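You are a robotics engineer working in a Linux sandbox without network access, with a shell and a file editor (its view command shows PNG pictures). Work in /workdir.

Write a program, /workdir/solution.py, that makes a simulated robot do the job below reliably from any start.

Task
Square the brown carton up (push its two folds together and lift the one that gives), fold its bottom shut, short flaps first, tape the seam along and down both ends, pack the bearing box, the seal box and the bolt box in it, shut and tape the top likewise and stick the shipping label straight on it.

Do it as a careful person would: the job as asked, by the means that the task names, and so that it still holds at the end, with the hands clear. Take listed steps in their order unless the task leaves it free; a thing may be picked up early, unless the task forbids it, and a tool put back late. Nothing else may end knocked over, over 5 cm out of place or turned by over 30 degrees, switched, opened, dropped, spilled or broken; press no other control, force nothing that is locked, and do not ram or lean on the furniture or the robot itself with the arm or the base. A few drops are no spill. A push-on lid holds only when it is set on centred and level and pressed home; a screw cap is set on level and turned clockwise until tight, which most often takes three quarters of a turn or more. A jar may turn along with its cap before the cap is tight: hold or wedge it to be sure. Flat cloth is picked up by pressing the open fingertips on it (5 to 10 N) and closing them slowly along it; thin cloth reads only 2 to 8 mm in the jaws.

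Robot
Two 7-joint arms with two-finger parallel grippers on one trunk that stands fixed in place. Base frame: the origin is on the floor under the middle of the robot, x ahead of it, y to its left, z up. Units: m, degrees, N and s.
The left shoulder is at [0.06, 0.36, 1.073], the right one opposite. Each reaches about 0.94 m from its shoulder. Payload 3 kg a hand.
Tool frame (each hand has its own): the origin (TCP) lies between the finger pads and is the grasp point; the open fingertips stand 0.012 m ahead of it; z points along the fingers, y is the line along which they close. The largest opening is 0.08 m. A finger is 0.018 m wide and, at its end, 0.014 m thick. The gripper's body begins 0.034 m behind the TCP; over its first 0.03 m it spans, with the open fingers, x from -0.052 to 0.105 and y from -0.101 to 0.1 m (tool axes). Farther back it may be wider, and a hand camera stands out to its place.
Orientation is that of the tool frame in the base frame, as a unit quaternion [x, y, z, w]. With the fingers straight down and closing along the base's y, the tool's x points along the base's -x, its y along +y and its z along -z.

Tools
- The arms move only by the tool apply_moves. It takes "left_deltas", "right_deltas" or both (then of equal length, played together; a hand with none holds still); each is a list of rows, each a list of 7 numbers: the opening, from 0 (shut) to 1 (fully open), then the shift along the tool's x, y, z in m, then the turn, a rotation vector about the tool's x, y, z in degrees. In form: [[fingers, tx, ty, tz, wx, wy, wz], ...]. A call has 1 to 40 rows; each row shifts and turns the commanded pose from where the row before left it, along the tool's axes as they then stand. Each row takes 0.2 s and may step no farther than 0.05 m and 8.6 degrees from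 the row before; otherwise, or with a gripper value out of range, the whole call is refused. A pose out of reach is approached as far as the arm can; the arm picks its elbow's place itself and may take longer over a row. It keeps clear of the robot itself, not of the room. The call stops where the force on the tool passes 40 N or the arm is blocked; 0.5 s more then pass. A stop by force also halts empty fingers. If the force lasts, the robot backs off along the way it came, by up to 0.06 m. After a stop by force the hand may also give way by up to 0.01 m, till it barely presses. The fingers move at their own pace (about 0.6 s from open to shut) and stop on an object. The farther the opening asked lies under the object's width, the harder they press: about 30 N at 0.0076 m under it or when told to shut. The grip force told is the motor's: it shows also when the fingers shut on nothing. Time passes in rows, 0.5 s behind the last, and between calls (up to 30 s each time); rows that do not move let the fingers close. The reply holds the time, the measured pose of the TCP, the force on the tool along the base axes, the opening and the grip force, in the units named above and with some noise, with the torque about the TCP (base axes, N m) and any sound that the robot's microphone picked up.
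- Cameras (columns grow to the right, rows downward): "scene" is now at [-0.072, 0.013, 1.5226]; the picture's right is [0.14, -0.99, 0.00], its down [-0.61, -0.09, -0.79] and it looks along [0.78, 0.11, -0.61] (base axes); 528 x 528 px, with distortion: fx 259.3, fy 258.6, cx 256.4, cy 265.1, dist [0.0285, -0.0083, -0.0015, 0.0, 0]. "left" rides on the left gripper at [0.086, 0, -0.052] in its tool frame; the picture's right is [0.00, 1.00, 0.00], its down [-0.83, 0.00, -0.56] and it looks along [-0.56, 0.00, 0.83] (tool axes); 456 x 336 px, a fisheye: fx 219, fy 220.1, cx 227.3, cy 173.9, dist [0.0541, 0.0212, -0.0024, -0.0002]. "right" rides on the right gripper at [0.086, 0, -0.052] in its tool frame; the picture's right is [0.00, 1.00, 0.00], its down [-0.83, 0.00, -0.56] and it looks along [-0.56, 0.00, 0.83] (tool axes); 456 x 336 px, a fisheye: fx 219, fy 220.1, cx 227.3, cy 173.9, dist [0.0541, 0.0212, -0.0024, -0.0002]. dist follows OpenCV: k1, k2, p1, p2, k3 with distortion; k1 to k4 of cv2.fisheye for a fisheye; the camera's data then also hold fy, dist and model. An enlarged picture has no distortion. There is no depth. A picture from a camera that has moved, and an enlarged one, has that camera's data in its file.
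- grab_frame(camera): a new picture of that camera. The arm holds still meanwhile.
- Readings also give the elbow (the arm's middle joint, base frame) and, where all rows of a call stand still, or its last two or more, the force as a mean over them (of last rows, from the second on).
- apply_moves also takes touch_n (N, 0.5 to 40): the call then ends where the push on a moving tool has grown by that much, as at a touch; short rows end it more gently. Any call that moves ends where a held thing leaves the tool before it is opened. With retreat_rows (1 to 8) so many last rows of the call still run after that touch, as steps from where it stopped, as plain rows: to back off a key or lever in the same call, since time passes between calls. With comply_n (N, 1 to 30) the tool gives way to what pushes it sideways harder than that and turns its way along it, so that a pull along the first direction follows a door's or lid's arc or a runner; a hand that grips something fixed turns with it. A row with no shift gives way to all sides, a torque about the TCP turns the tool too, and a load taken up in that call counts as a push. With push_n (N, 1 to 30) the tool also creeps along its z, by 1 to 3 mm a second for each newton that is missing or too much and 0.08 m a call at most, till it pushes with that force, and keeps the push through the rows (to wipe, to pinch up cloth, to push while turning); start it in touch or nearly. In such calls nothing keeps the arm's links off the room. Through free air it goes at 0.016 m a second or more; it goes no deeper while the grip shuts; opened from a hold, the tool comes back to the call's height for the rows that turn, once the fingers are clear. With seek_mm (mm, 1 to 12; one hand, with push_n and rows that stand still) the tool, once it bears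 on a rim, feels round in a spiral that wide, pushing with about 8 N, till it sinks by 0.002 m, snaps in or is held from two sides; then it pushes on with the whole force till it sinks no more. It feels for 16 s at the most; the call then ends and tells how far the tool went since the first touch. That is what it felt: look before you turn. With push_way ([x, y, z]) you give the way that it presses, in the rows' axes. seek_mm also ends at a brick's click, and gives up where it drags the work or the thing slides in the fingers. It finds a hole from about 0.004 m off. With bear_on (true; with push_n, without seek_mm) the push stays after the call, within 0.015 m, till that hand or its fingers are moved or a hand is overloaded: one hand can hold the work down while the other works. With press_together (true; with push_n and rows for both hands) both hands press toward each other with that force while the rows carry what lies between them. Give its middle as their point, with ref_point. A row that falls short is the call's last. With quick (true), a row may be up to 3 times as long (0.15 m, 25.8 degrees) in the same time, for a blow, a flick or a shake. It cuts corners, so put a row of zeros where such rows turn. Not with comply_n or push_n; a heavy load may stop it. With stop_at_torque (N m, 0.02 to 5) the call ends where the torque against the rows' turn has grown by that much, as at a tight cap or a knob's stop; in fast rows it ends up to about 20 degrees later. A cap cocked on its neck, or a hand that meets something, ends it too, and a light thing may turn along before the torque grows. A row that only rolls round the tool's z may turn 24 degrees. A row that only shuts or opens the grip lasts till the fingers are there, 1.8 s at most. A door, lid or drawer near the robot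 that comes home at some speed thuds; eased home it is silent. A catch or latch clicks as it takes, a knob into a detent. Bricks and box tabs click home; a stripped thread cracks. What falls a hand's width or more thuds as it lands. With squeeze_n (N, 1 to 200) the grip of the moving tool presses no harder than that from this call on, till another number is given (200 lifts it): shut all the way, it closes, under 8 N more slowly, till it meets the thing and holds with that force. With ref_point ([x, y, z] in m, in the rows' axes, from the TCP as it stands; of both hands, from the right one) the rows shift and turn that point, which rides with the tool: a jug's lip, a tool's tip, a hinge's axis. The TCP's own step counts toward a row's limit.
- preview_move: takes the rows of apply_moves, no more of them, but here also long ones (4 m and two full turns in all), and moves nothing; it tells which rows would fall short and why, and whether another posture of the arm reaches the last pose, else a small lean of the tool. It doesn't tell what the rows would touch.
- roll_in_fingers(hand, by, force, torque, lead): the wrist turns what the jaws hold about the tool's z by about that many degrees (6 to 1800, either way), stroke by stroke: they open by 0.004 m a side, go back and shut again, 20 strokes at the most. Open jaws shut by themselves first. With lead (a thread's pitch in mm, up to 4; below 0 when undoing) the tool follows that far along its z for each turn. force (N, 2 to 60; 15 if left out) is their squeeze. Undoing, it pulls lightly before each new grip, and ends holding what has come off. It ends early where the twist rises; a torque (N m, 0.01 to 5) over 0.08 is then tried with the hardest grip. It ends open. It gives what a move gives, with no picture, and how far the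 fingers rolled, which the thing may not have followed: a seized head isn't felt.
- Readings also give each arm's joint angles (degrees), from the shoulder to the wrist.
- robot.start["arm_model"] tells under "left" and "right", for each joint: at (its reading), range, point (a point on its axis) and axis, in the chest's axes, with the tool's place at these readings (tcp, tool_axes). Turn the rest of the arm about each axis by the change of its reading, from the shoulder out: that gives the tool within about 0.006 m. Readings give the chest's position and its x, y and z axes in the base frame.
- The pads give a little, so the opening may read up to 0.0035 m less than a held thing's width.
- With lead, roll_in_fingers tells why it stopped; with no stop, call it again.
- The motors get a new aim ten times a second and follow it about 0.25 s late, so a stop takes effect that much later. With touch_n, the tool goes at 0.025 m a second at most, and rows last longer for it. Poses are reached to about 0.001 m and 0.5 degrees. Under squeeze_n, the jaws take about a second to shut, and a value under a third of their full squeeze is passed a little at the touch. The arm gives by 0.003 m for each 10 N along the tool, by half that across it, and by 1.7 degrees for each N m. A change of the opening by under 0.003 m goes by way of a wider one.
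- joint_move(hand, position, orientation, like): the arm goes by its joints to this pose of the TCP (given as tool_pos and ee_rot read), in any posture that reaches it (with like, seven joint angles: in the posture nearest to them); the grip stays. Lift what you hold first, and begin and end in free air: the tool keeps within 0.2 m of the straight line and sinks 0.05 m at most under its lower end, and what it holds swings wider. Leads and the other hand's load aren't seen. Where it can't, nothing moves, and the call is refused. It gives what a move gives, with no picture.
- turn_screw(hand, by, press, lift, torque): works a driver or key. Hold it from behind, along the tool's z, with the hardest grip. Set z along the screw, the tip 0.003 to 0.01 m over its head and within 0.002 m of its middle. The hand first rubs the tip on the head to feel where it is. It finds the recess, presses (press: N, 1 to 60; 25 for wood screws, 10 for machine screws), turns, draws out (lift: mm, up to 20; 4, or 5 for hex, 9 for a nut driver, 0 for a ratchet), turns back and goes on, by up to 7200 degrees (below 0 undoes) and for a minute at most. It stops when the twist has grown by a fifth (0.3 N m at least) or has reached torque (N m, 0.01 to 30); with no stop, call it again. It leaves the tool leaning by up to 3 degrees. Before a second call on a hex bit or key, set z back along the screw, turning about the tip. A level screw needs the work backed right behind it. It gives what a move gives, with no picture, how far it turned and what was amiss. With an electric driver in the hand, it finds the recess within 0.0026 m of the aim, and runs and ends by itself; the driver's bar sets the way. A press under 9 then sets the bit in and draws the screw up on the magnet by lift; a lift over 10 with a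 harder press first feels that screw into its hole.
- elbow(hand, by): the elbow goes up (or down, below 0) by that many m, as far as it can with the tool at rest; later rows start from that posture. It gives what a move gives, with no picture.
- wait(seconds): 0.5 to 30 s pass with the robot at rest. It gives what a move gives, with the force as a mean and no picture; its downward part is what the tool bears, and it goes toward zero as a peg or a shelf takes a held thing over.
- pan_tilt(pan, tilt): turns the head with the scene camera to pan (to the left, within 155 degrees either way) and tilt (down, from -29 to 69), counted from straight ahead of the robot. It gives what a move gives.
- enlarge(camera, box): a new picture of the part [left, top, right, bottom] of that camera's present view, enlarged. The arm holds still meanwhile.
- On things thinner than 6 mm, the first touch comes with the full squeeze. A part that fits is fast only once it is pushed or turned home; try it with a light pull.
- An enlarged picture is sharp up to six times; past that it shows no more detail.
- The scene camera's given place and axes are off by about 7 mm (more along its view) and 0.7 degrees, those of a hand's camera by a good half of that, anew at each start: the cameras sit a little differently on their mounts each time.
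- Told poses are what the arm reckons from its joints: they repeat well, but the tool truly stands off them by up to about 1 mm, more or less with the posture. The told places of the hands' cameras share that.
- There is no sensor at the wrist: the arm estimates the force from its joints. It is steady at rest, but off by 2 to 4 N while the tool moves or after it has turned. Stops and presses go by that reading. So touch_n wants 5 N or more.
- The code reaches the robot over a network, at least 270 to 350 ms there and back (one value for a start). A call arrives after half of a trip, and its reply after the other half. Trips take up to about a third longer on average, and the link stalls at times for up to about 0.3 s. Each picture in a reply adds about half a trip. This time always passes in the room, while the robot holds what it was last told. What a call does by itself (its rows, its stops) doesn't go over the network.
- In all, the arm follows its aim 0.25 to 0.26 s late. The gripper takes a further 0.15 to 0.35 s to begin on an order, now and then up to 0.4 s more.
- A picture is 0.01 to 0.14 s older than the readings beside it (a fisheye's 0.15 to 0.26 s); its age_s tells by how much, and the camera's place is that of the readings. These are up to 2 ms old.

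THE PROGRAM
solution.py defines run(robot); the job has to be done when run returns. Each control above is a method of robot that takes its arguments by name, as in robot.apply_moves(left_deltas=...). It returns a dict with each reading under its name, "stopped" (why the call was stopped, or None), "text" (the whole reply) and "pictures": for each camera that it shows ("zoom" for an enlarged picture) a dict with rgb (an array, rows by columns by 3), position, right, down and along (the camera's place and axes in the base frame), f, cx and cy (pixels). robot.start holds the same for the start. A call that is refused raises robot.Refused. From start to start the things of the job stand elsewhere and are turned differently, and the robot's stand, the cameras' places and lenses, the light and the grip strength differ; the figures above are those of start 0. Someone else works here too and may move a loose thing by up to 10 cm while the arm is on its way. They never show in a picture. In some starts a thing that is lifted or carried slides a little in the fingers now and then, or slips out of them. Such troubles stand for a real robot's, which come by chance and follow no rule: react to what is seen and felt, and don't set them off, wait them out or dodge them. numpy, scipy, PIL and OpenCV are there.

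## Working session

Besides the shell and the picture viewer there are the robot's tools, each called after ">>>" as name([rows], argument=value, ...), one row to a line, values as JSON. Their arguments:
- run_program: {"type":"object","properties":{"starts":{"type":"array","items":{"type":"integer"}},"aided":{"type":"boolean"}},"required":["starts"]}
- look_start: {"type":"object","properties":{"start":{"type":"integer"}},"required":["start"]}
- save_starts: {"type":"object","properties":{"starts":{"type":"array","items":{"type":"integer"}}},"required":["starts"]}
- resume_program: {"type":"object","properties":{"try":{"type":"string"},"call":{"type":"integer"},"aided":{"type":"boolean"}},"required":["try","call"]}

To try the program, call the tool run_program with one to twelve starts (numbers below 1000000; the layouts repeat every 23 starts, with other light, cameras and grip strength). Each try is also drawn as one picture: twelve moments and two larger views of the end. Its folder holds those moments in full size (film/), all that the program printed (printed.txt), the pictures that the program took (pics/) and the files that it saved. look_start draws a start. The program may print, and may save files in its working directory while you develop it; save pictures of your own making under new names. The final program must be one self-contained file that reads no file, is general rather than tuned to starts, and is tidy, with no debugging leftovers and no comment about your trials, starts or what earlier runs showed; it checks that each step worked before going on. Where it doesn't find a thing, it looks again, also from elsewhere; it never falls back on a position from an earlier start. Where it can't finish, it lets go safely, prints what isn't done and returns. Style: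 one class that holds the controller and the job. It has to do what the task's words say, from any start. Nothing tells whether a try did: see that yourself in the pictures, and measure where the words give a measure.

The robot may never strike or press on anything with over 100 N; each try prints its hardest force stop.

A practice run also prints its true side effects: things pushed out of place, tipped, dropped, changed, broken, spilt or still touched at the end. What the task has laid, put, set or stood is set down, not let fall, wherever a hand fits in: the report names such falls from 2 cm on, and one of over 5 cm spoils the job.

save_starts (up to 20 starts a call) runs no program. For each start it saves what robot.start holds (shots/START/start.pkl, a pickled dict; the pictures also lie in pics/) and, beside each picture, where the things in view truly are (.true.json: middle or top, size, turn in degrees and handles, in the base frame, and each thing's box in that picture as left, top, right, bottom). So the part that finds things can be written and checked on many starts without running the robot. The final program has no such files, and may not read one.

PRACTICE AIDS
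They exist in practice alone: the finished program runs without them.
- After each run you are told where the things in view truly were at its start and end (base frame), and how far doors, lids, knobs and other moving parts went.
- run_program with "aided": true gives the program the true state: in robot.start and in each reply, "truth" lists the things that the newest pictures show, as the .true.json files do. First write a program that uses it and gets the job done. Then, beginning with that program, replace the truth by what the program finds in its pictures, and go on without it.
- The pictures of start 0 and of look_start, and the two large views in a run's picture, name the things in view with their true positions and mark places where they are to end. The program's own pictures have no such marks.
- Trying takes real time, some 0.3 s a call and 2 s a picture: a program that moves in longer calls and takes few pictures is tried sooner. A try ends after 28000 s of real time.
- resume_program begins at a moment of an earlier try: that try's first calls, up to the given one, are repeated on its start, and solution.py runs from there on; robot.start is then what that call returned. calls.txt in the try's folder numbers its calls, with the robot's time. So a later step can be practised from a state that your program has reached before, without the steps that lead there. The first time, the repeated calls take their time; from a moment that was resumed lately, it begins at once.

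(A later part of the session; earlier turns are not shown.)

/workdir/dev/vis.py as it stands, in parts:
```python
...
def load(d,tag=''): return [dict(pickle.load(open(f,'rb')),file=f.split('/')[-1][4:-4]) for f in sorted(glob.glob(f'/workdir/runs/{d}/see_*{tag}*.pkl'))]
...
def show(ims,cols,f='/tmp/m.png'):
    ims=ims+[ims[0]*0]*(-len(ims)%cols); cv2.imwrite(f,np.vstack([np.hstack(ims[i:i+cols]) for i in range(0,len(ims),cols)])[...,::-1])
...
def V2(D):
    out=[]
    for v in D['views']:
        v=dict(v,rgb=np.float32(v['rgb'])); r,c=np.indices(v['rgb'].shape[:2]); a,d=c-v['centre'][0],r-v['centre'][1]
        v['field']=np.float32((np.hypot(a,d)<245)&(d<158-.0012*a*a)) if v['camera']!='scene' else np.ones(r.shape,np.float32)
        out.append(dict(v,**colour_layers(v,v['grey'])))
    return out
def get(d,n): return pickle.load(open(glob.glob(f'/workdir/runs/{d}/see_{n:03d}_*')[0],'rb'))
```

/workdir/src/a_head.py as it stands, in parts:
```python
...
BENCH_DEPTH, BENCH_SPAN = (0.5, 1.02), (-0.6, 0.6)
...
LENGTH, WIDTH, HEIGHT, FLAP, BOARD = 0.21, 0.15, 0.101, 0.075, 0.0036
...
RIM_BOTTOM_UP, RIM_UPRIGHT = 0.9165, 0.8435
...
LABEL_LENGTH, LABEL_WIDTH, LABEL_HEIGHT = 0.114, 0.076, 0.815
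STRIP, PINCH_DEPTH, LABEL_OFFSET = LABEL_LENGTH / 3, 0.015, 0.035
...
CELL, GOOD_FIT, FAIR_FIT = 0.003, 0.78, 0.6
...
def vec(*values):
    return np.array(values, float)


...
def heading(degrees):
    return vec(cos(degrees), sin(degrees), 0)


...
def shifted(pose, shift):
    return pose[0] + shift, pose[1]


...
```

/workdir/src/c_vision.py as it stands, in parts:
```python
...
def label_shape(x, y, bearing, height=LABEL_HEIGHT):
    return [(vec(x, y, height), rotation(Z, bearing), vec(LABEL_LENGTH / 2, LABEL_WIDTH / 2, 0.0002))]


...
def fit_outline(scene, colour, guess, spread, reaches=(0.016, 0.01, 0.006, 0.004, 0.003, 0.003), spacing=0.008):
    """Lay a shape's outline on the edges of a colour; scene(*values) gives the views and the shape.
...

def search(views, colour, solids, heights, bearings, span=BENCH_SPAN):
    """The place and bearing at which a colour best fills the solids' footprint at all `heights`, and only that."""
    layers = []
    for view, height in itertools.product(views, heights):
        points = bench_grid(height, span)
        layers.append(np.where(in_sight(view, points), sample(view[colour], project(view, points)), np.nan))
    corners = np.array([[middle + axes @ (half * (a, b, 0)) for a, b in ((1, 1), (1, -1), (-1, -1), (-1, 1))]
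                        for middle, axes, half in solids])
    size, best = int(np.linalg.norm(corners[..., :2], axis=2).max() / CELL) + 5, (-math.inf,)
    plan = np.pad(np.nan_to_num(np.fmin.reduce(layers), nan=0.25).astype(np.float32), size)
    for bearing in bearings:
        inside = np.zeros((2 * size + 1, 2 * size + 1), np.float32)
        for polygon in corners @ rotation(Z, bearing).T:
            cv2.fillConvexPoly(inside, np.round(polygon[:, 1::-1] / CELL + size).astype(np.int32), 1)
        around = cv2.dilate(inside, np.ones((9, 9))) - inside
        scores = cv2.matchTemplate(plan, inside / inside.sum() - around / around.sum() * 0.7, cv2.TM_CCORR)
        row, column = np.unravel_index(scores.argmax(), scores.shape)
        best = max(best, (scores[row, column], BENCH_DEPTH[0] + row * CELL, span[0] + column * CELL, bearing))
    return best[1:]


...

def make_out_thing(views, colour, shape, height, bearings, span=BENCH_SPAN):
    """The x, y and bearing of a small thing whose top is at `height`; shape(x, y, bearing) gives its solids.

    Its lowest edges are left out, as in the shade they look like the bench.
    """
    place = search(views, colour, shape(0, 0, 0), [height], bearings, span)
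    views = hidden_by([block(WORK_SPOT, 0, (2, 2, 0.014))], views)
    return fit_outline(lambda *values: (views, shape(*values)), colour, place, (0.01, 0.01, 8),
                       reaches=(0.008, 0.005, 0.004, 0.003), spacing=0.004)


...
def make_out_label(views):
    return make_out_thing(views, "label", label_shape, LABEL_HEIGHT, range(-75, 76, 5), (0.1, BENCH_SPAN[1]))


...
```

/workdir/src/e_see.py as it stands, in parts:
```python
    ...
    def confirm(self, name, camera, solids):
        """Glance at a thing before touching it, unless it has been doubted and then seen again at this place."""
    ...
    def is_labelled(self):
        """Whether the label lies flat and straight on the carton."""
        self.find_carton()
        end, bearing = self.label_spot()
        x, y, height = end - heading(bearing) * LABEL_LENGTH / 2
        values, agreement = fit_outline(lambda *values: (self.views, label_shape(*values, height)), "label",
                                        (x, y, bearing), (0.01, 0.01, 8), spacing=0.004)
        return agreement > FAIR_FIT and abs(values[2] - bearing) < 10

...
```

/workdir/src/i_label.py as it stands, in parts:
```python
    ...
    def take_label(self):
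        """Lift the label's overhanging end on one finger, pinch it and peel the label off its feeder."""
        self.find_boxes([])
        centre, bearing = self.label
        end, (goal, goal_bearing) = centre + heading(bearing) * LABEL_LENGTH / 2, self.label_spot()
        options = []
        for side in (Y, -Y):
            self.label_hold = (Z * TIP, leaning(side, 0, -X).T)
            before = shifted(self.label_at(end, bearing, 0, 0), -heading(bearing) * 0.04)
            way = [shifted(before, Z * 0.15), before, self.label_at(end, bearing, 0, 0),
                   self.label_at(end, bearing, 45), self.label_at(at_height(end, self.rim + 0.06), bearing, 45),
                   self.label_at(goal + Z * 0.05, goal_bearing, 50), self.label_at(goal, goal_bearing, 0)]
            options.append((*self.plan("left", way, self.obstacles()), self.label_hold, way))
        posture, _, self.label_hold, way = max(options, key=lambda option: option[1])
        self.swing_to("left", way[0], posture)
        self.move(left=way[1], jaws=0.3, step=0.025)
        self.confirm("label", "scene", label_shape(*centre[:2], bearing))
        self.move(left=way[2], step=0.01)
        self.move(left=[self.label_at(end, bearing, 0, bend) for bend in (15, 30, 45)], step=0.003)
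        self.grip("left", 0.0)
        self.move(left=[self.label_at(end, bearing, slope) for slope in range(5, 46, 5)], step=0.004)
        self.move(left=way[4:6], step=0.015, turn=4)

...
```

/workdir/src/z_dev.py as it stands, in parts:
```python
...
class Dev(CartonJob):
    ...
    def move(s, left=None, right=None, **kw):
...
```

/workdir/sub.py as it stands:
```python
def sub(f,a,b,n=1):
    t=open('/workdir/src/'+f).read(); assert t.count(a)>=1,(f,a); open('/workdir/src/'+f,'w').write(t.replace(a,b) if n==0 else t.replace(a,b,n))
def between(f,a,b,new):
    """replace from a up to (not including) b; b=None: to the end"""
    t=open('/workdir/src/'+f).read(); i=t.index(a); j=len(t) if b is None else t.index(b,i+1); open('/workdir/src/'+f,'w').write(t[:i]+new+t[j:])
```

```bash
cd /workdir; cat src/b_arm.py; cat build.py; cat dry.sh | cut -c1-200
```

```text
# ---------------------------------------------------------------------------- arm kinematics

def arm_places(model, joints):
    """Tool position, tool axes, joint points and joint axes (chest frame) for many postures."""
    count = len(joints)
    turn, shift = np.tile(np.eye(3), (count, 1, 1)), np.zeros((count, 3))
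    points, axes = np.empty((count, 7, 3)), np.empty((count, 7, 3))
    for i, (point, axis) in enumerate(zip(np.array(model["point"]), np.array(model["axis"]))):
        points[:, i], axes[:, i] = turn @ point + shift, turn @ axis
        step = Rotation.from_rotvec(np.outer(np.radians(joints[:, i] - model["at"][i]), unit(axis))).as_matrix()
        shift = shift + np.einsum("nij,nj->ni", turn, point - step @ point)
        turn = turn @ step
    return turn @ np.array(model["tcp"]) + shift, turn @ np.array(model["tool_axes"]).T, points, axes


def follow(model, joints, pose, rounds):
    """Take many postures to a pose by least joint motion, as the robot does with its rows."""
    low, high = np.array(model["range"]).T
    for remaining in range(rounds, -1, -1):
        tool, tool_axes, points, axes = arm_places(model, joints)
        twist = Rotation.from_matrix(pose[1] @ tool_axes.transpose(0, 2, 1)).as_rotvec()
        error = np.hstack([pose[0] - tool, 0.3 * twist])
        miss = np.linalg.norm(error, axis=1)
        if not remaining:
            return joints, miss
        error *= np.minimum(1, 0.15 / np.maximum(miss, 1e-9))[:, None]
        jacobian = np.concatenate([np.cross(axes, tool[:, None] - points), 0.3 * axes], axis=2)
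        pull = np.linalg.solve(jacobian.transpose(0, 2, 1) @ jacobian + 2e-4 * np.eye(6), error[..., None])
        joints = np.clip(joints + np.degrees((jacobian @ pull)[..., 0]), low, high)


def best_posture(model, path, present, solids):
    """The posture from which an arm best follows a path (chest frame), and its margin in degrees."""
    low, high = np.array(model["range"]).T
    seeds = np.random.default_rng(0).uniform(np.maximum(low, [-100, -40, -120, 60, -150, -20, -200]),
                                             np.minimum(high, [100, 90, 120, 150, 150, 140, 110]), (200, 7))
    joints, miss = follow(model, seeds, path[0], 30)
    joints = joints[miss < 0.0005]
    if not len(joints):
        return None, -math.inf
    first = joints = joints[np.unique(np.round(joints / 12), axis=0, return_index=True)[1]]
    outward = np.sign(model["point"][0][1])

    def room(postures):
        _, _, points, axes = arm_places(model, postures)
        elbow = points[:, 3]
        forearm = [points[:, 5] + axes[:, 4] * back - axes[:, 5] * aside * outward for back, aside in FOREARM_BALLS]
        gaps = [np.linalg.norm(np.maximum(np.abs((ball - middle) @ sides) - half, 0), axis=1) - FOREARM_RADIUS
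                for ball in forearm for middle, sides, half in solids]
        return np.minimum.reduce([np.minimum(postures - low, high - postures).min(axis=1), 2 * (postures[:, 3] - 33),
                                  700 * (LEFT_LIMIT - points[:, 3:, 1].max(axis=1)), *[1000 * gap for gap in gaps],
                                  400 * (outward * elbow[:, 1] - 0.08), 400 * (elbow[:, 2] + 0.08)])

    margin = np.full(len(first), 25.0)
    for share in np.linspace(0.2, 0.8, 4):
        margin = np.minimum(margin, room(present + (first - present) * share) + 10)
    for pose in path:
        before = joints
        joints, miss = follow(model, joints, pose, 3)
        margin = np.minimum.reduce([margin, room(joints), 30 - 15000 * miss, 55 - np.abs(joints - before).max(axis=1)])
    best = np.argmax(margin - 0.01 * np.linalg.norm(first - present, axis=1))
    return first[best], margin[best]
#!/usr/bin/env python3
"""build.py [--from TRY STEP] [--to STEP] [--exp file] [--dev file] [--final] [--nosave] [--quiet]: puts src/ together as solution.py"""
import sys, glob, base64, re, py_compile
a=sys.argv[1:]; opt=lambda k,n=1:a[a.index(k)+1:a.index(k)+1+n] if k in a else None
src=''.join(open(f).read() for f in sorted(glob.glob('/workdir/src/[a-j]_*.py')))
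if '--final' in a: src+=open('/workdir/src/k_run.py').read()
else:
    state,first='',0
    if opt('--from',2):
        t,first=opt('--from',2); d=glob.glob(f'/workdir/runs/{t}*' if '_' in t else f'/workdir/runs/{int(t):03d}_*')[0]; f=glob.glob(f'{d}/state_{first}_*.pkl')[0]
        state=base64.b64encode(open(f,'rb').read()).decode(); tt=float(f.split('_')[-1][:-4])
        calls=[l.split() for l in open(d+'/calls.txt') if re.match(r'\s*\d+ ',l)]
        n=min(calls,key=lambda c:abs(float(c[1])-tt)); print('resume',d.split('/')[-1],'call',n)
    if opt('--first'): first=opt('--first')[0]
    src+=open('/workdir/src/'+(opt('--dev') or ['z_dev.py'])[0]).read()
    src+=f"STATE={state!r}\nFIRST,LAST={first},{(opt('--to') or [99])[0]}\nSAVE={'--nosave' not in a}\nVERBOSE={'--quiet' not in a}\n"
    if opt('--exp'): src+=open(opt('--exp')[0]).read()
open('/workdir/solution.py','w').write(src); py_compile.compile('/workdir/solution.py',doraise=True)
#!/bin/bash
cd /tmp; rm -f log.txt; python3 - "$@" <<'P'
import sys,runpy; sys.path.insert(0,'/workdir/dev'); import dry, numpy as np
G=runpy.run_path('/workdir/solution.py'); Dev=G['Dev']; G=Dev.move.__globals__; globals().update({k:v for k,v in G.items() if k[0]!='_'}); r=dry.Dry(); r.pan_tilt=lambda **k:r.reply(); r.grab_frame=la
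Dev.give=lambda s,h:np.array([0,.005 if h=='left' else -.005,0])
def pto(s,st,inw): s.roll_tape(np.array(st)+np.array([*inw,0])*0.005); return np.array([*inw,0])*0.005
Dev.press_tape_on=pto; Dev.confirm=lambda *a:None; Dev.view=lambda *a:None; Dev.gun_in_hand=lambda s:(np.zeros(3),rotation(Y,float(os.environ.get("PITCH",0)))@GUN_IN_TOOL); G["search_lying"]=lambda *a
def find(s,name,hands,mo):
    if os.environ.get('ALT'):
        it=iter((0,0,0,1)); CartonJob.find(s,name,hands,lambda v:(0,next(it)))
    if name=='carton': return (*s.centre[:2],s.bearing,s.shear,*([] if s.lying else s.folds))
    return {'tape gun':eval(os.environ.get('GUN','(.724,-.379,10)')),'label':(.815,.335,0),'bearing box':(.65,.34,87),'seal box':(.66,.24,87),'bolt box':(.91,.175,87) if not hasattr(s,'dragged') else 
Dev.find=find; G['fit_outline']=lambda *a,**k:(FITS.append((np.ones(21),1)),FITS[-1])[1]
def persist(s,name,done,action,hands=HANDS):
    if name.startswith('squaring'):
        s.centre=vec(.7,0,0); s.bearing=10; s.park(); s.square_up(); s.centre=WORK_SPOT.copy(); s.bearing=0; s.park(); s.square_up(); s.park(); s.square_up(); s.park(); return
    if name.startswith('sliding'):
        c={k:v.cell_contents for k,v in zip(done.__code__.co_freevars,done.__closure__)}
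        if not done(): action(); s.centre,s.bearing=c['spot'].copy(),c['bearing']; s.find_carton()
        return
    if name.startswith('packing'): r.held=BOXES[name[12:]][1]
    if not s.lying and hands==HANDS: s.find_carton()
    action(); r.held=.022
    if name.startswith('turning'): s.bearing=90
    if name.startswith('sticking'): s.park()
Dev.persist=persist; db=Dev.drag_box
def drag(s,*a): db(s,*a); s.dragged=1
Dev.drag_box=drag
try: G['run'](r)
finally: print(open('log.txt').read())
P
```

```bash
cd /workdir; cat > /tmp/e.py <<'E'
from sub import *
sub('e_see.py','''        x, y, height = end - heading(bearing) * LABEL_LENGTH / 2
        values, agreement = fit_outline(lambda *values: (self.views, label_shape(*values, height)), "label",
                                        (x, y, bearing), (0.01, 0.01, 8), spacing=0.004)
''','''        x, y, height = end - heading(bearing) * LABEL_LENGTH / 2
        values, agreement = fit_outline(lambda *values: (self.views, label_shape(*values)), "label",
                                        (x, y, bearing, height), (0.01, 0.01, 8, 0.003), spacing=0.004)
''')
sub('i_label.py','''        self.move(left=way[1], jaws=0.3, step=0.025)
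        self.confirm("label", "scene", label_shape(*centre[:2], bearing))
        self.move(left=way[2], step=0.01)
''','''        self.move(left=shifted(way[1], Z * 0.08), jaws=0.3)
        self.confirm("label", "left", label_shape(*centre[:2], bearing))
        self.move(left=way[1:3], step=0.012)
''')
E
PYTHONPATH=. python3 /tmp/e.py; cat > /tmp/t.py <<'E'
exec(open('/workdir/dev/vis.py').read())
for st in (0,7,24,25,26,27,29):
    f=sorted(glob.glob(f'/workdir/runs/064_start{st}/see_*_carton.pkl'))[-1]; D=pickle.load(open(f,'rb')); vs=V2(D); x,y,b=D['values'][:3]
    top=vec(x,y,RIM_UPRIGHT); c=top+heading(b)*LABEL_OFFSET+Z*BOARD
    v,a=fit_outline(lambda *v:(vs,label_shape(*v)),'label',(c[0],c[1],b-90,c[2]),(.01,.01,8,.003),spacing=.004)
    L=D['truth']['shipping label']; print(st,v,round(a,2),L['centre'],L['yaw'],L.get('tilt'),round(b,1))
    for f in sorted(glob.glob(f'/workdir/runs/064_start{st}/see_*_label.pkl'))[-3:]:
        D=pickle.load(open(f,'rb'));print('   ',f[-13:-4],D['values'],D['truth']['shipping label']['centre'])
E
python3 /tmp/t.py
```

```text
0 [  0.6743  -0.0332 -30.0759   0.8447] 1.0 [0.675, -0.032, 0.845] -120.0 0 59.4
    050_label [ 0.7685  0.3157 33.469 ] [0.768, 0.316, 0.815]
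    069_label [ 0.7683  0.3156 33.4063] [0.768, 0.316, 0.815]
    072_label [ 0.7683  0.3156 33.428 ] [0.768, 0.316, 0.815]
7 [  0.6759  -0.033  -29.9983   0.8456] 1.0 [0.676, -0.033, 0.845] -120.0 0 59.7
    048_label [0.7523 0.2715 8.9939] [0.751, 0.272, 0.815]
    067_label [0.7512 0.2722 8.9929] [0.751, 0.272, 0.815]
    070_label [0.754  0.2717 8.9801] [0.751, 0.272, 0.815]
24 [  0.6754  -0.0331 -30.2502   0.8439] 1.0 [0.676, -0.032, 0.845] -120.0 0 59.3
    081_label [ 0.9911  0.224  13.3546] [0.676, -0.032, 0.845]
    082_label [0.9619 0.2273 4.1214] [0.676, -0.032, 0.845]
    083_label [ 0.9693  0.2064 27.2272] [0.676, -0.032, 0.845]
25 [  0.6784  -0.0339 -30.6095   0.8453] 1.0 [0.677, -0.034, 0.845] -121.0 0 59.4
    045_label [ 0.7878  0.3679 27.9209] [0.788, 0.367, 0.815]
    064_label [ 0.7882  0.3675 27.8945] [0.788, 0.367, 0.815]
    067_label [ 0.7881  0.3681 27.9395] [0.788, 0.367, 0.815]
26 [  0.6783  -0.0358 -31.0457   0.8451] 1.0 [0.677, -0.035, 0.845] -121.0 0 58.9
    045_label [ 0.7603  0.2555 -8.3807] [0.76, 0.254, 0.815]
    064_label [ 0.7605  0.2551 -8.3707] [0.76, 0.254, 0.815]
    067_label [ 0.7601  0.2549 -8.4019] [0.76, 0.254, 0.815]
27 [  0.6786  -0.0332 -31.4548   0.8448] 1.0 [0.679, -0.034, 0.845] -121.0 0 58.5
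    042_label [  0.7486   0.2679 -10.2841] [0.749, 0.268, 0.815]
    045_label [  0.7484   0.2683 -10.1204] [0.749, 0.268, 0.815]
    064_label [  0.7494   0.2682 -10.115 ] [0.749, 0.268, 0.815]
29 [  0.6742  -0.0332 -30.6039   0.8456] 1.0 [0.675, -0.033, 0.845] -121.0 0 59.2
    065_label [0.7866 0.3874 4.8486] [0.787, 0.388, 0.815]
    068_label [ 0.9703  0.1988 -3.0282] [0.787, 0.388, 0.815]
    069_label [0.7865 0.3875 4.5336] [0.787, 0.388, 0.815]
```

```bash
cd /workdir; cat > /tmp/e.py <<'E'
from sub import *
sub('c_vision.py','def search(views, colour, solids, heights, bearings, span=BENCH_SPAN):','def search(views, colour, solids, heights, bearings, span=BENCH_SPAN, farthest=BENCH_DEPTH[1]):')
sub('c_vision.py','''        row, column = np.unravel_index(scores.argmax(), scores.shape)
''','''        row, column = np.unravel_index(scores[:round((farthest - BENCH_DEPTH[0]) / CELL)].argmax(), scores.shape)
''')
sub('c_vision.py','def make_out_thing(views, colour, shape, height, bearings, span=BENCH_SPAN):','def make_out_thing(views, colour, shape, height, bearings, *area):')
sub('c_vision.py','[height], bearings, span)\n    views','[height], bearings, *area)\n    views')
sub('c_vision.py','range(-75, 76, 5), (0.1, BENCH_SPAN[1]))','range(-75, 76, 5), (0.1, BENCH_SPAN[1]), 0.94)')
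E
PYTHONPATH=. python3 /tmp/e.py; grep -n "tape gun\|SETBACK" runs/064_start5/log.txt | cut -c1-170 | head -20;  grep -n "tape gun\|SETBACK" runs/063_start5/log.txt | cut -c1-170 | head -20; cat > /tmp/t.py <<'E'
exec(open('/workdir/dev/vis.py').read())
ims=[]
for d in ('064_start5','063_start5'):
    fs=sorted(glob.glob(f'/workdir/runs/{d}/see_*_tape gun.pkl'))
    for f in (fs[0],fs[1],fs[2]):
        D=pickle.load(open(f,'rb')); ims.append(cv2.resize(np.clip(D['views'][0]['rgb']*1.3,0,255).astype(np.uint8),None,fx=1.3,fy=1.3)); print(f[-30:],{k:v for k,v in D['truth'].get('blue tape gun',{}).items() if k not in('box','name')})
show(ims,3)
E
python3 /tmp/t.py
```

```text
93:    SEE 15 tape gun [ 765 -364    7] a0.99 err [1. 0. 1.] cpu 0.3
97:    CONF 16 tape gun [-1. -0.] a1.00
171:SETBACK RuntimeError('stopped in row 40 (right hand): the held thing left the tool; the commanded pose is now the measured one') {'left': [-14, 58, 55, 69, -9, 73, -9
281:SETBACK RuntimeError('the seal box has moved') {'left': [-3, 40, 10, 104, -55, 22, -102], 'right': [-10, -7, 6, 123, 9, 67, -116]}
303:SETBACK RuntimeError('stopped in row 9 (left hand): the held thing left the tool; the commanded pose is now the measured one') {'left': [8, 28, 10, 93, -29, 74, -52],
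432:    SEE! 70 tape gun [ 942 -239  108] a0.19 err [-22. -56. 182.] cpu 0.3
434:    SEE! 71 tape gun [ 918 -177  110] a0.31 err [-46.   6. 184.] cpu 0.3
437:    SEE! 72 tape gun [ 953 -218   83] a0.14 err [-11. -36. 157.] cpu 0.2
440:    SEE! 73 tape gun [ 901 -198   51] a0.29 err [-63. -16. 125.] cpu 0.3
442:SETBACK RuntimeError('the tape gun is not to be seen') {'left': [20, 32, 14, 116, -30, 15, 28], 'right': [4, 25, -6, 84, 2, 83, -1]}
446:    SEE! 74 tape gun [ 940 -236  109] a0.21 err [-24. -53. 183.] cpu 0.3
448:    SEE! 75 tape gun [ 936 -221  110] a0.16 err [-28. -38. 184.] cpu 0.2
451:    SEE! 76 tape gun [ 952 -219   83] a0.15 err [-11. -36. 157.] cpu 0.2
454:    SEE! 77 tape gun [ 907 -199   56] a0.34 err [-56. -17. 130.] cpu 0.2
456:SETBACK RuntimeError('the tape gun is not to be seen') {'left': [20, 32, 14, 116, -30, 15, 27], 'right': [5, 25, -7, 84, 2, 84, -2]}
460:    SEE! 78 tape gun [ 940 -236  110] a0.20 err [-24. -53. 184.] cpu 0.3
462:    SEE! 79 tape gun [ 936 -223  112] a0.15 err [-28. -41. 186.] cpu 0.3
465:    SEE! 80 tape gun [ 952 -219   84] a0.16 err [-12. -36. 158.] cpu 0.3
468:    SEE! 81 tape gun [ 907 -200   56] a0.34 err [-56. -17. 130.] cpu 0.2
470:SETBACK RuntimeError('the tape gun is not to be seen') {'left': [20, 32, 14, 116, -30, 15, 27], 'right': [4, 25, -5, 84, 2, 83, -1]}
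93:    SEE 15 tape gun [ 765 -364    6] a1.00 err [1. 0. 0.] cpu 0.2
97:    CONF 16 tape gun [-0. -1.] a1.00
102:SETBACK RuntimeError('stopped in row 11 (right hand): the held thing left the tool; the commanded pose is now the measured one') {'left': [12, 24, 24, 116, -26, 23, 2
108:    SEE 17 tape gun [ 752 -379    5] a0.97 err [0. 1. 1.] cpu 0.3
112:    CONF 18 tape gun [-0. -1.] a1.00
118:SETBACK RuntimeError('stopped in row 16 (right hand): the held thing left the tool; the commanded pose is now the measured one') {'left': [12, 24, 24, 116, -26, 24, 2
124:    SEE! 19 tape gun [ 707 -244 -138] a0.35 err [ -45.  135. -143.] cpu 0.3
126:    SEE! 20 tape gun [ 784 -173   41] a0.72 err [ 32. 206.  36.] cpu 0.3
132:SETBACK RuntimeError('stopped in row 4 (right hand): the force on the tool passed its limit at 40 N (the readings are from after the stop); the commanded pose is now 
138:    SEE! 21 tape gun [ 706 -244 -137] a0.44 err [ -83.  -76. -178.] cpu 0.3
140:    SEE! 22 tape gun [ 783 -175   41] a0.71 err [-7. -7.  0.] cpu 0.3
146:SETBACK RuntimeError('stopped in row 4 (right hand): the force on the tool passed its limit at 40 N (the readings are from after the stop); the commanded pose is now 
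152:    SEE! 23 tape gun [ 706 -244 -136] a0.43 err [ -83.  -76. -177.] cpu 0.2
154:    SEE! 24 tape gun [ 783 -174   41] a0.71 err [-7. -7.  0.] cpu 0.3
160:SETBACK RuntimeError('stopped in row 4 (right hand): the force on the tool passed its limit at 40 N (the readings are from after the stop); the commanded pose is now 
166:    SEE! 25 tape gun [ 706 -244 -137] a0.43 err [ -83.  -77. -178.] cpu 0.3
168:    SEE! 26 tape gun [ 782 -175   41] a0.64 err [-8. -7. -0.] cpu 0.3
174:SETBACK RuntimeError('stopped in row 4 (right hand): the force on the tool passed its limit at 40 N (the readings are from after the stop); the commanded pose is now 
180:    SEE! 27 tape gun [ 706 -244 -138] a0.41 err [ -83.  -77. -179.] cpu 0.3
182:    SEE! 28 tape gun [ 783 -174   41] a0.71 err [-7. -6.  0.] cpu 0.3Traceback (most recent call last):
  File "/tmp/t.py", line 5, in <module>
    for f in (fs[0],fs[1],fs[2]):
              ~~^^^
IndexError: list index out of range
```

View /tmp/m.png

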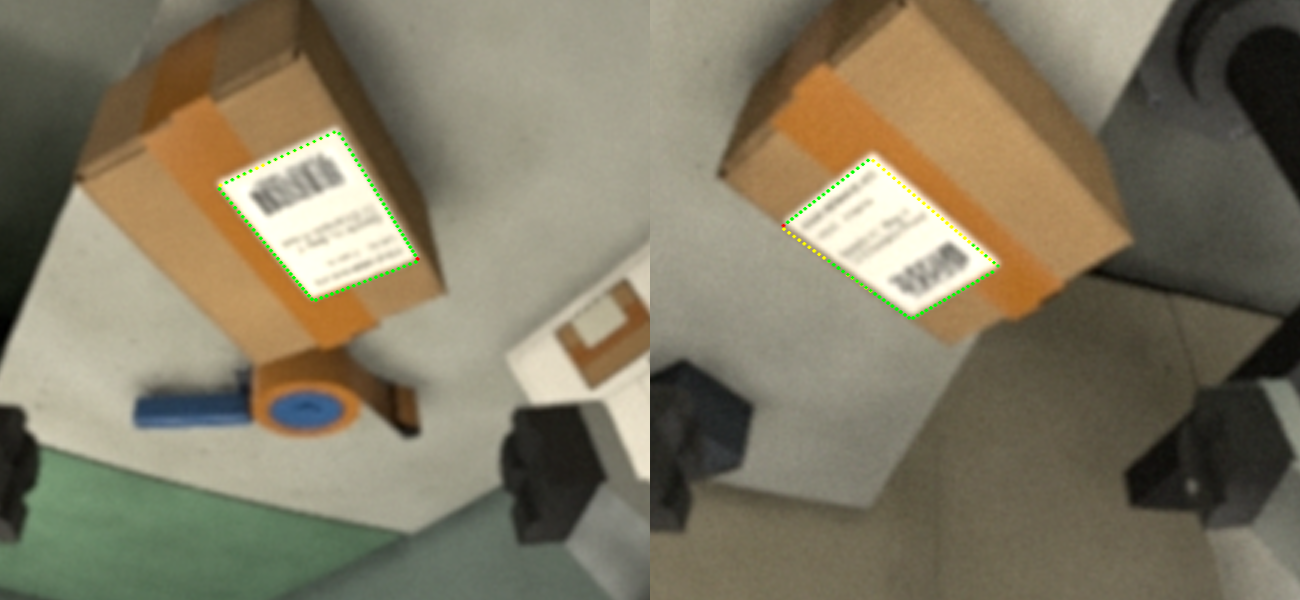

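```bash
cd /workdir; cat > /tmp/t.py <<'E'
exec(open('/workdir/dev/vis.py').read())
ims=[]
for d,ns in (('064_start5',(15,70,71)),('063_start5',(17,19,20))):
    for n in ns:
        D=get(d,n); ims.append(cv2.resize(np.clip(D['views'][0]['rgb']*1.3,0,255).astype(np.uint8),None,fx=1.2,fy=1.2)); print(n,{k:v for k,v in D['truth'].get('blue tape gun',{}).items() if k not in('box','name')})
show(ims,3)
E
python3 /tmp/t.py
```

```text
15 {'centre': [0.795, -0.343, 0.769], 'size': [0.307, 0.125, 0.058], 'yaw': 6.0, 'tilt': 0, 'foot_top_z': [0.74, 0.798], 'handles': [[0.704, -0.37, 0.769]]}
70 {'centre': [0.956, -0.219, 0.767], 'size': [0.307, 0.125, 0.058], 'yaw': -74.0, 'tilt': 176, 'foot_top_z': [0.727, 0.808], 'handles': [[0.947, -0.125, 0.761]]}
71 {'centre': [0.956, -0.219, 0.767], 'size': [0.307, 0.125, 0.058], 'yaw': -74.0, 'tilt': 176, 'foot_top_z': [0.727, 0.808], 'handles': [[0.947, -0.125, 0.761]]}
17 {'centre': [0.784, -0.359, 0.769], 'size': [0.307, 0.125, 0.058], 'yaw': 4.0, 'tilt': 0, 'foot_top_z': [0.74, 0.798], 'handles': [[0.692, -0.384, 0.769]]}
19 {'centre': [0.784, -0.359, 0.869], 'size': [0.307, 0.125, 0.058], 'yaw': 5.0, 'tilt': 0, 'foot_top_z': [0.839, 0.899], 'handles': [[0.692, -0.385, 0.87]]}
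20 {'centre': [0.784, -0.359, 0.869], 'size': [0.307, 0.125, 0.058], 'yaw': 5.0, 'tilt': 0, 'foot_top_z': [0.839, 0.899], 'handles': [[0.692, -0.385, 0.87]]}
```

View /tmp/m.png

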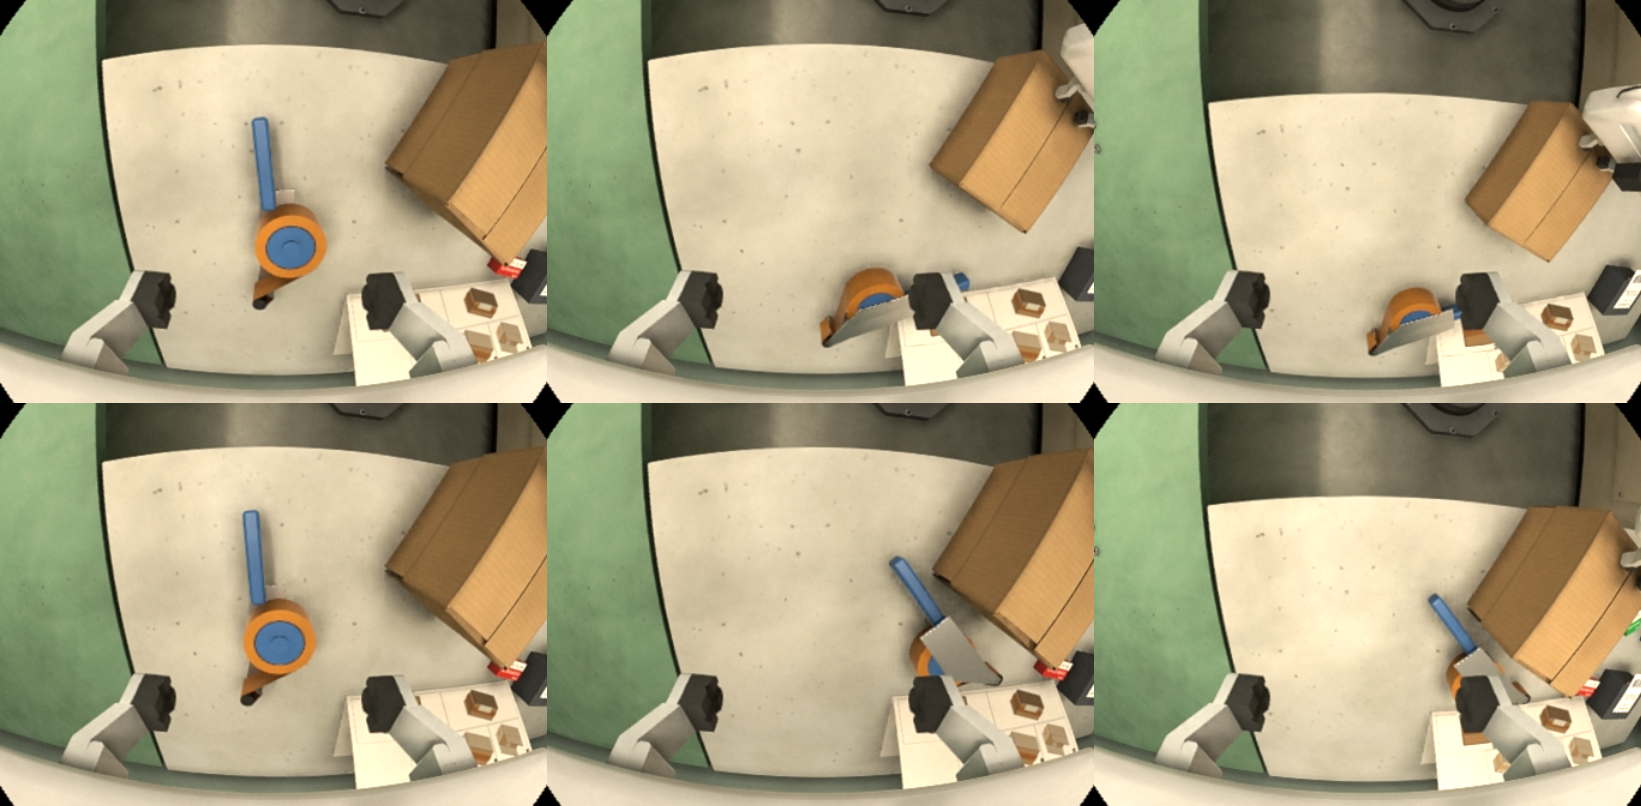

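```bash
cd /workdir; grep -n -B6 -A26 "out of reach" runs/064_start27/log.txt | grep -v "TEXT \['heard" | cut -c1-200 | head -50
```

```text
137-  tape_seam:1381       t353 | l [695 -12 934] e[1.4 1.6 7.4] F[ 0 16 15] o80 w87.6[90.3,90.3,90.0,90.0]
141-  tape_seam:1382       t375 | r [ 524    0 1100] e[ -2.5 -15.    3.8] F[0 2 4] o22 w87.6[90.3,90.3,90.0,90.0]
142-    HEARD 5 {'rip'} [59 -2 -1] [-34  18   1]
143:      TEXT ['right hand out of reach, approached as far as the arm can: row 1 (row 1: joint 6 at its end (1 is at the shoulder); short by 0.003 m and 1.0 degrees)']
144-  tape_seam:1384       t376 | r [ 524    0 1100] e[0. 0. 0.] F[1 2 4] o22 w87.6[90.3,90.3,90.0,90.0]
145:SETBACK RuntimeError('a pose was out of reach') {'left': [-11, 60, 53, 74, -10, 65, -92], 'right': [-49, 78, 90, 147, -5, -33, 77]}
147-  put_gun_back:1334    t388 | r [ 713 -360  786] e[-4.9  1.4 -8. ] F[ 0 -1 -2] o22 w87.6[90.3,90.3,90.0,90.0]
148-  put_gun_back:1336    t389 | r [ 713 -360  770] e[-4.1  1.6 -1.7] F[-2  0 10] o22 w87.6[90.3,90.2,89.9,89.9]
149-  put_gun_back:1337    t391 | r [ 714 -360  769] e[-3.9  1.7 -2. ] F[ 0 -1  1] o56 w87.6[90.2,90.2,89.9,89.9]
150-  put_gun_back:1339    t393 | r [ 714 -359  862] e[-3.4  2.1 -7.3] F[0 0 2] o56 w87.6[90.2,90.2,89.9,89.9]
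151-  withdraw:814         t394 | l [695 -13 934] e[0.4 0.  0.1] F[ 2 13 14] o80 w87.6[90.2,90.2,89.9,89.9]
152-  withdraw:815         t396 | l [700  -3 963] e[-0.2 -0.4 -7.4] F[ 2 12  2] o80 w87.6[90.2,90.2,89.9,89.9]
153-  withdraw:814         t397 | r [ 714 -360  861] e[-3.1  2.  -7.9] F[-1  0  1] o68 w87.6[90.2,90.2,89.9,89.9]
154-  withdraw:815         t399 | r [ 715 -361  901] e[-1.8  0.9 -7.9] F[ 0 -1  0] o68 w87.6[90.2,90.2,89.9,89.9]
155-  park:791             t401 | l [ 700   -4 1079] e[-0.9 -0.8 -7.3] F[ 1 10  1] o80 | r [ 718 -360 1079] e[ 1.   1.6 -7.2] F[-1 -1  1] o68 w87.6[90.2,90.2,89.9,89.9]
156-  park:799             t409 | r [ 712 -222 1167] e[-0.2  0.2  0.6] F[ 2 -1  3] o80 w87.6[90.2,90.2,89.9,89.9]
157-    SEE 18 carton [661 -68  59  92  86  98  86  96] a0.79 err [ 0.  1. -0.  2. -4.  8. -3.  6.] cpu 1.3
158-    COVER tape 1.000
159-    COVER tape 0.950
160-    COVER tape 1.000
161-== 4 turning the carton upright t=408.9
162-  slide_between_:1161  jm left [  24   39  -25   78   59   88 -138]
163-  slide_between_:1161  jm right [  57   -6  -49  140   75   24 -122]
164-  slide_between_:1161  t419 | l [ 725   38 1017] e[ 0.  -0.3  0.3] F[ 1 11  2] o80 | r [ 598 -174 1017] e[-0.  -0.2  0.4] F[ 1 -1  2] o80 w87.6[90.2,90.2,89.9,89.9]
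165-    CONF 19 carton [-0. -0.] a0.85
166-  slide_between_:1162  t422 | l [719  30 868] e[ 0.   0.2 -0.1] F[ 1 12  2] o64 | r [ 603 -165  868] e[-0.1 -0.4 -0.5] F[1 0 2] o64 w87.6[90.2,90.2,89.9,89.9]
167-  slide_between_:1163  t426 | l [659  51 869] e[-0.3 -0.3  0.5] F[0 9 1] o64 | r [ 660 -172  868] e[ 0.1 -0.4  0.5] F[2 1 1] o64 w87.6[90.2,90.2,89.9,89.9]
168-  turn_upright:1131    t429 | l [662  51 868] e[-0.2 -0.1  1. ] F[ 1  5 -1] o64 | r [ 662 -171  868] e[0.3 0.2 0.5] F[1 1 2] o64 w87.6[90.2,90.2,89.9,89.9]
169-  tip:1106             t430 | l [663  33 867] e[ 1.4  4.5 -0.2] F[ 3 14 -1] o64 | r [ 663 -153  868] e[ 1.3 -4.2  0.4] F[ 2 -7  3] o64 w87.6[90.2,90.2,89.9,89.9]
170-  tip:1110             t434 | l [659  32 926] e[ 0.6  4.  -0.5] F[ 3 17  3] o64 | r [ 659 -153  926] e[-0.1 -4.7 -0.8] F[ 0 -7  2] o64 w87.6[90.2,90.2,89.9,89.9]
171-  set_down:1101        t436 | l [660  33 860] e[ 0.6  4.4 -0.2] F[ 1 17  2] o64 | r [ 658 -153  860] e[-0.3 -4.6 -0.2] F[ 1 -6  2] o64 w87.6[90.2,90.2,89.9,89.9]
```

```bash
cd /workdir; cat > /tmp/t.py <<'E'
exec(open('/workdir/dev/vis.py').read())
ims=[]
for d,n in (('064_start27',18),('064_start26',18)):
    D=get(d,n); print(glob.glob(f'runs/{d}/see_{n:03d}*'))
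    for v in D['views']: ims.append(cv2.resize(np.clip(v['rgb']*1.3,0,255).astype(np.uint8)[:260,60:400],None,fx=2,fy=2,interpolation=cv2.INTER_CUBIC))
    print([ (k,{a:b for a,b in v.items() if a not in ('box','name')}) for k,v in D['truth'].items() if 'tape' in k and 'gun' not in k])
show(ims,2)
E
python3 /tmp/t.py; grep -v "TEXT \['heard" runs/064_start27/log.txt | sed -n 100,125p | cut -c1-150
```

```text
['runs/064_start27/see_018_carton.pkl']
[]
['runs/064_start26/see_018_carton.pkl']
[]
  take_gun:1302        t285 | r [ 719 -361  794] e[-0.3 -0.  -0. ] F[ 0 -1 -4] o22 w87.7[90.0,90.1,89.7,89.7]
  take_gun:1303        t295 | r [ 740 -240 1080] e[-0.2 -0.2  0.1] F[-1  1 -4] o22 w87.6[90.1,90.1,89.8,89.8]
    HANDLE 17 [-1.9  0.3  8.5] a0.93 [59.5  0.7 -1.5] [-34.4  17.3   0.5]
  tape_seam:1366       t297 | l [598 -25 933] e[ 0.  -0.5  4.4] F[ 0  5 10] o36 w87.6[90.1,90.1,89.8,89.8]
  tape_seam:1370       t299 | r [ 923 -222  944] e[-0.1  0.1  0.4] F[-3  0 -4] o22 w87.6[90.1,90.1,89.8,89.8]
  press_tape_on:1351   t301 | r [ 917 -219  943] e[ 0.3 -0.5 -0.1] F[-2  0 -4] o22 w87.6[90.1,90.1,89.8,89.8]
  press_tape_on:1351   t302 | r [ 915 -217  944] e[-0.1  0.4  0.3] F[-2 -1 -4] o22 w87.6[90.1,90.1,89.8,89.8]
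  press_tape_on:1351   t303 | r [ 914 -218  943] e[ 0.1 -0.5 -0.2] F[-2  0 -4] o22 w87.6[90.1,90.1,89.8,89.8]
  press_tape_on:1351   t304 | r [ 913 -217  944] e[ 0.4 -0.5  0.4] F[-2  0 -4] o22 w87.6[90.1,90.1,89.8,89.8]
  press_tape_on:1351   t305 | r [ 912 -216  943] e[ 0.4 -0.4  0.2] F[-2  0 -4] o22 w87.6[90.1,90.1,89.8,89.8]
  press_tape_on:1351   t306 | r [ 910 -215  943] e[-0.2 -0.1  0.2] F[-2 -1 -4] o22 w87.6[90.1,90.1,89.8,89.8]
  press_tape_on:1351   t307 | r [ 909 -214  943] e[ 0.2 -0.4 -0.1] F[-2  0 -5] o22 w87.6[90.1,90.1,89.8,89.8]
  press_tape_on:1351   t308 | r [ 908 -214  944] e[ 0.5 -1.2  0.3] F[-1  0 -4] o22 w87.6[90.1,90.1,89.8,89.8]
  press_tape_on:1351   t309 | r [ 907 -214  944] e[ 0.8 -2.   0.4] F[ 1 -2 -6] o22 w87.6[90.1,90.1,89.8,89.8]
    HEARD 1 {'rip'} [61  0 -2] [-34  18   1]
  tape_seam:1372       t314 | r [ 906 -214  981] e[ 1.1 -2.4 -0.2] F[ 2 -1 -5] o22 w87.6[90.1,90.1,89.8,89.8]
    HEARD 2 {'rip'} [60 -1 -2] [-33  18   0]
  tape_seam:1374       t327 | r [ 748 -118 1124] e[ 0.2 -0.   0.6] F[-1  0 -4] o22 w87.6[90.1,90.1,89.8,89.8]
  press_tape_on:1351   t328 | r [ 748 -118 1121] e[ 0.2 -0.1 -0.2] F[-2  1 -5] o22 w87.6[90.1,90.1,89.8,89.8]
  press_tape_on:1351   t329 | r [ 748 -118 1120] e[-0.1 -0.2  0.5] F[ 0  2 -4] o22 w87.6[90.1,90.1,89.8,89.8]
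  press_tape_on:1351   t330 | r [ 748 -118 1119] e[-0.2 -0.2  0.3] F[-2  2 -4] o22 w87.6[90.1,90.1,89.8,89.8]
  press_tape_on:1351   t332 | r [ 747 -118 1117] e[-0.5 -0.1  0.1] F[-2  2 -4] o22 w87.6[90.1,90.1,89.8,89.8]
  press_tape_on:1351   t332 | r [ 748 -118 1116] e[ 0.6 -0.3 -0.1] F[-1  2 -4] o22 w87.6[90.1,90.1,89.8,89.8]
  press_tape_on:1351   t334 | r [ 748 -118 1114] e[ 0.3 -0.4 -0. ] F[-2  2 -5] o22 w87.6[90.1,90.1,89.8,89.8]
  press_tape_on:1351   t335 | r [ 748 -118 1112] e[ 0.2 -0.4 -0.2] F[-1  2 -6] o22 w87.6[90.1,90.1,89.8,89.8]
  press_tape_on:1351   t336 | r [ 748 -118 1111] e[-0.1 -0.3  0.1] F[ 0  1 -4] o22 w87.6[90.1,90.1,89.8,89.8]
```

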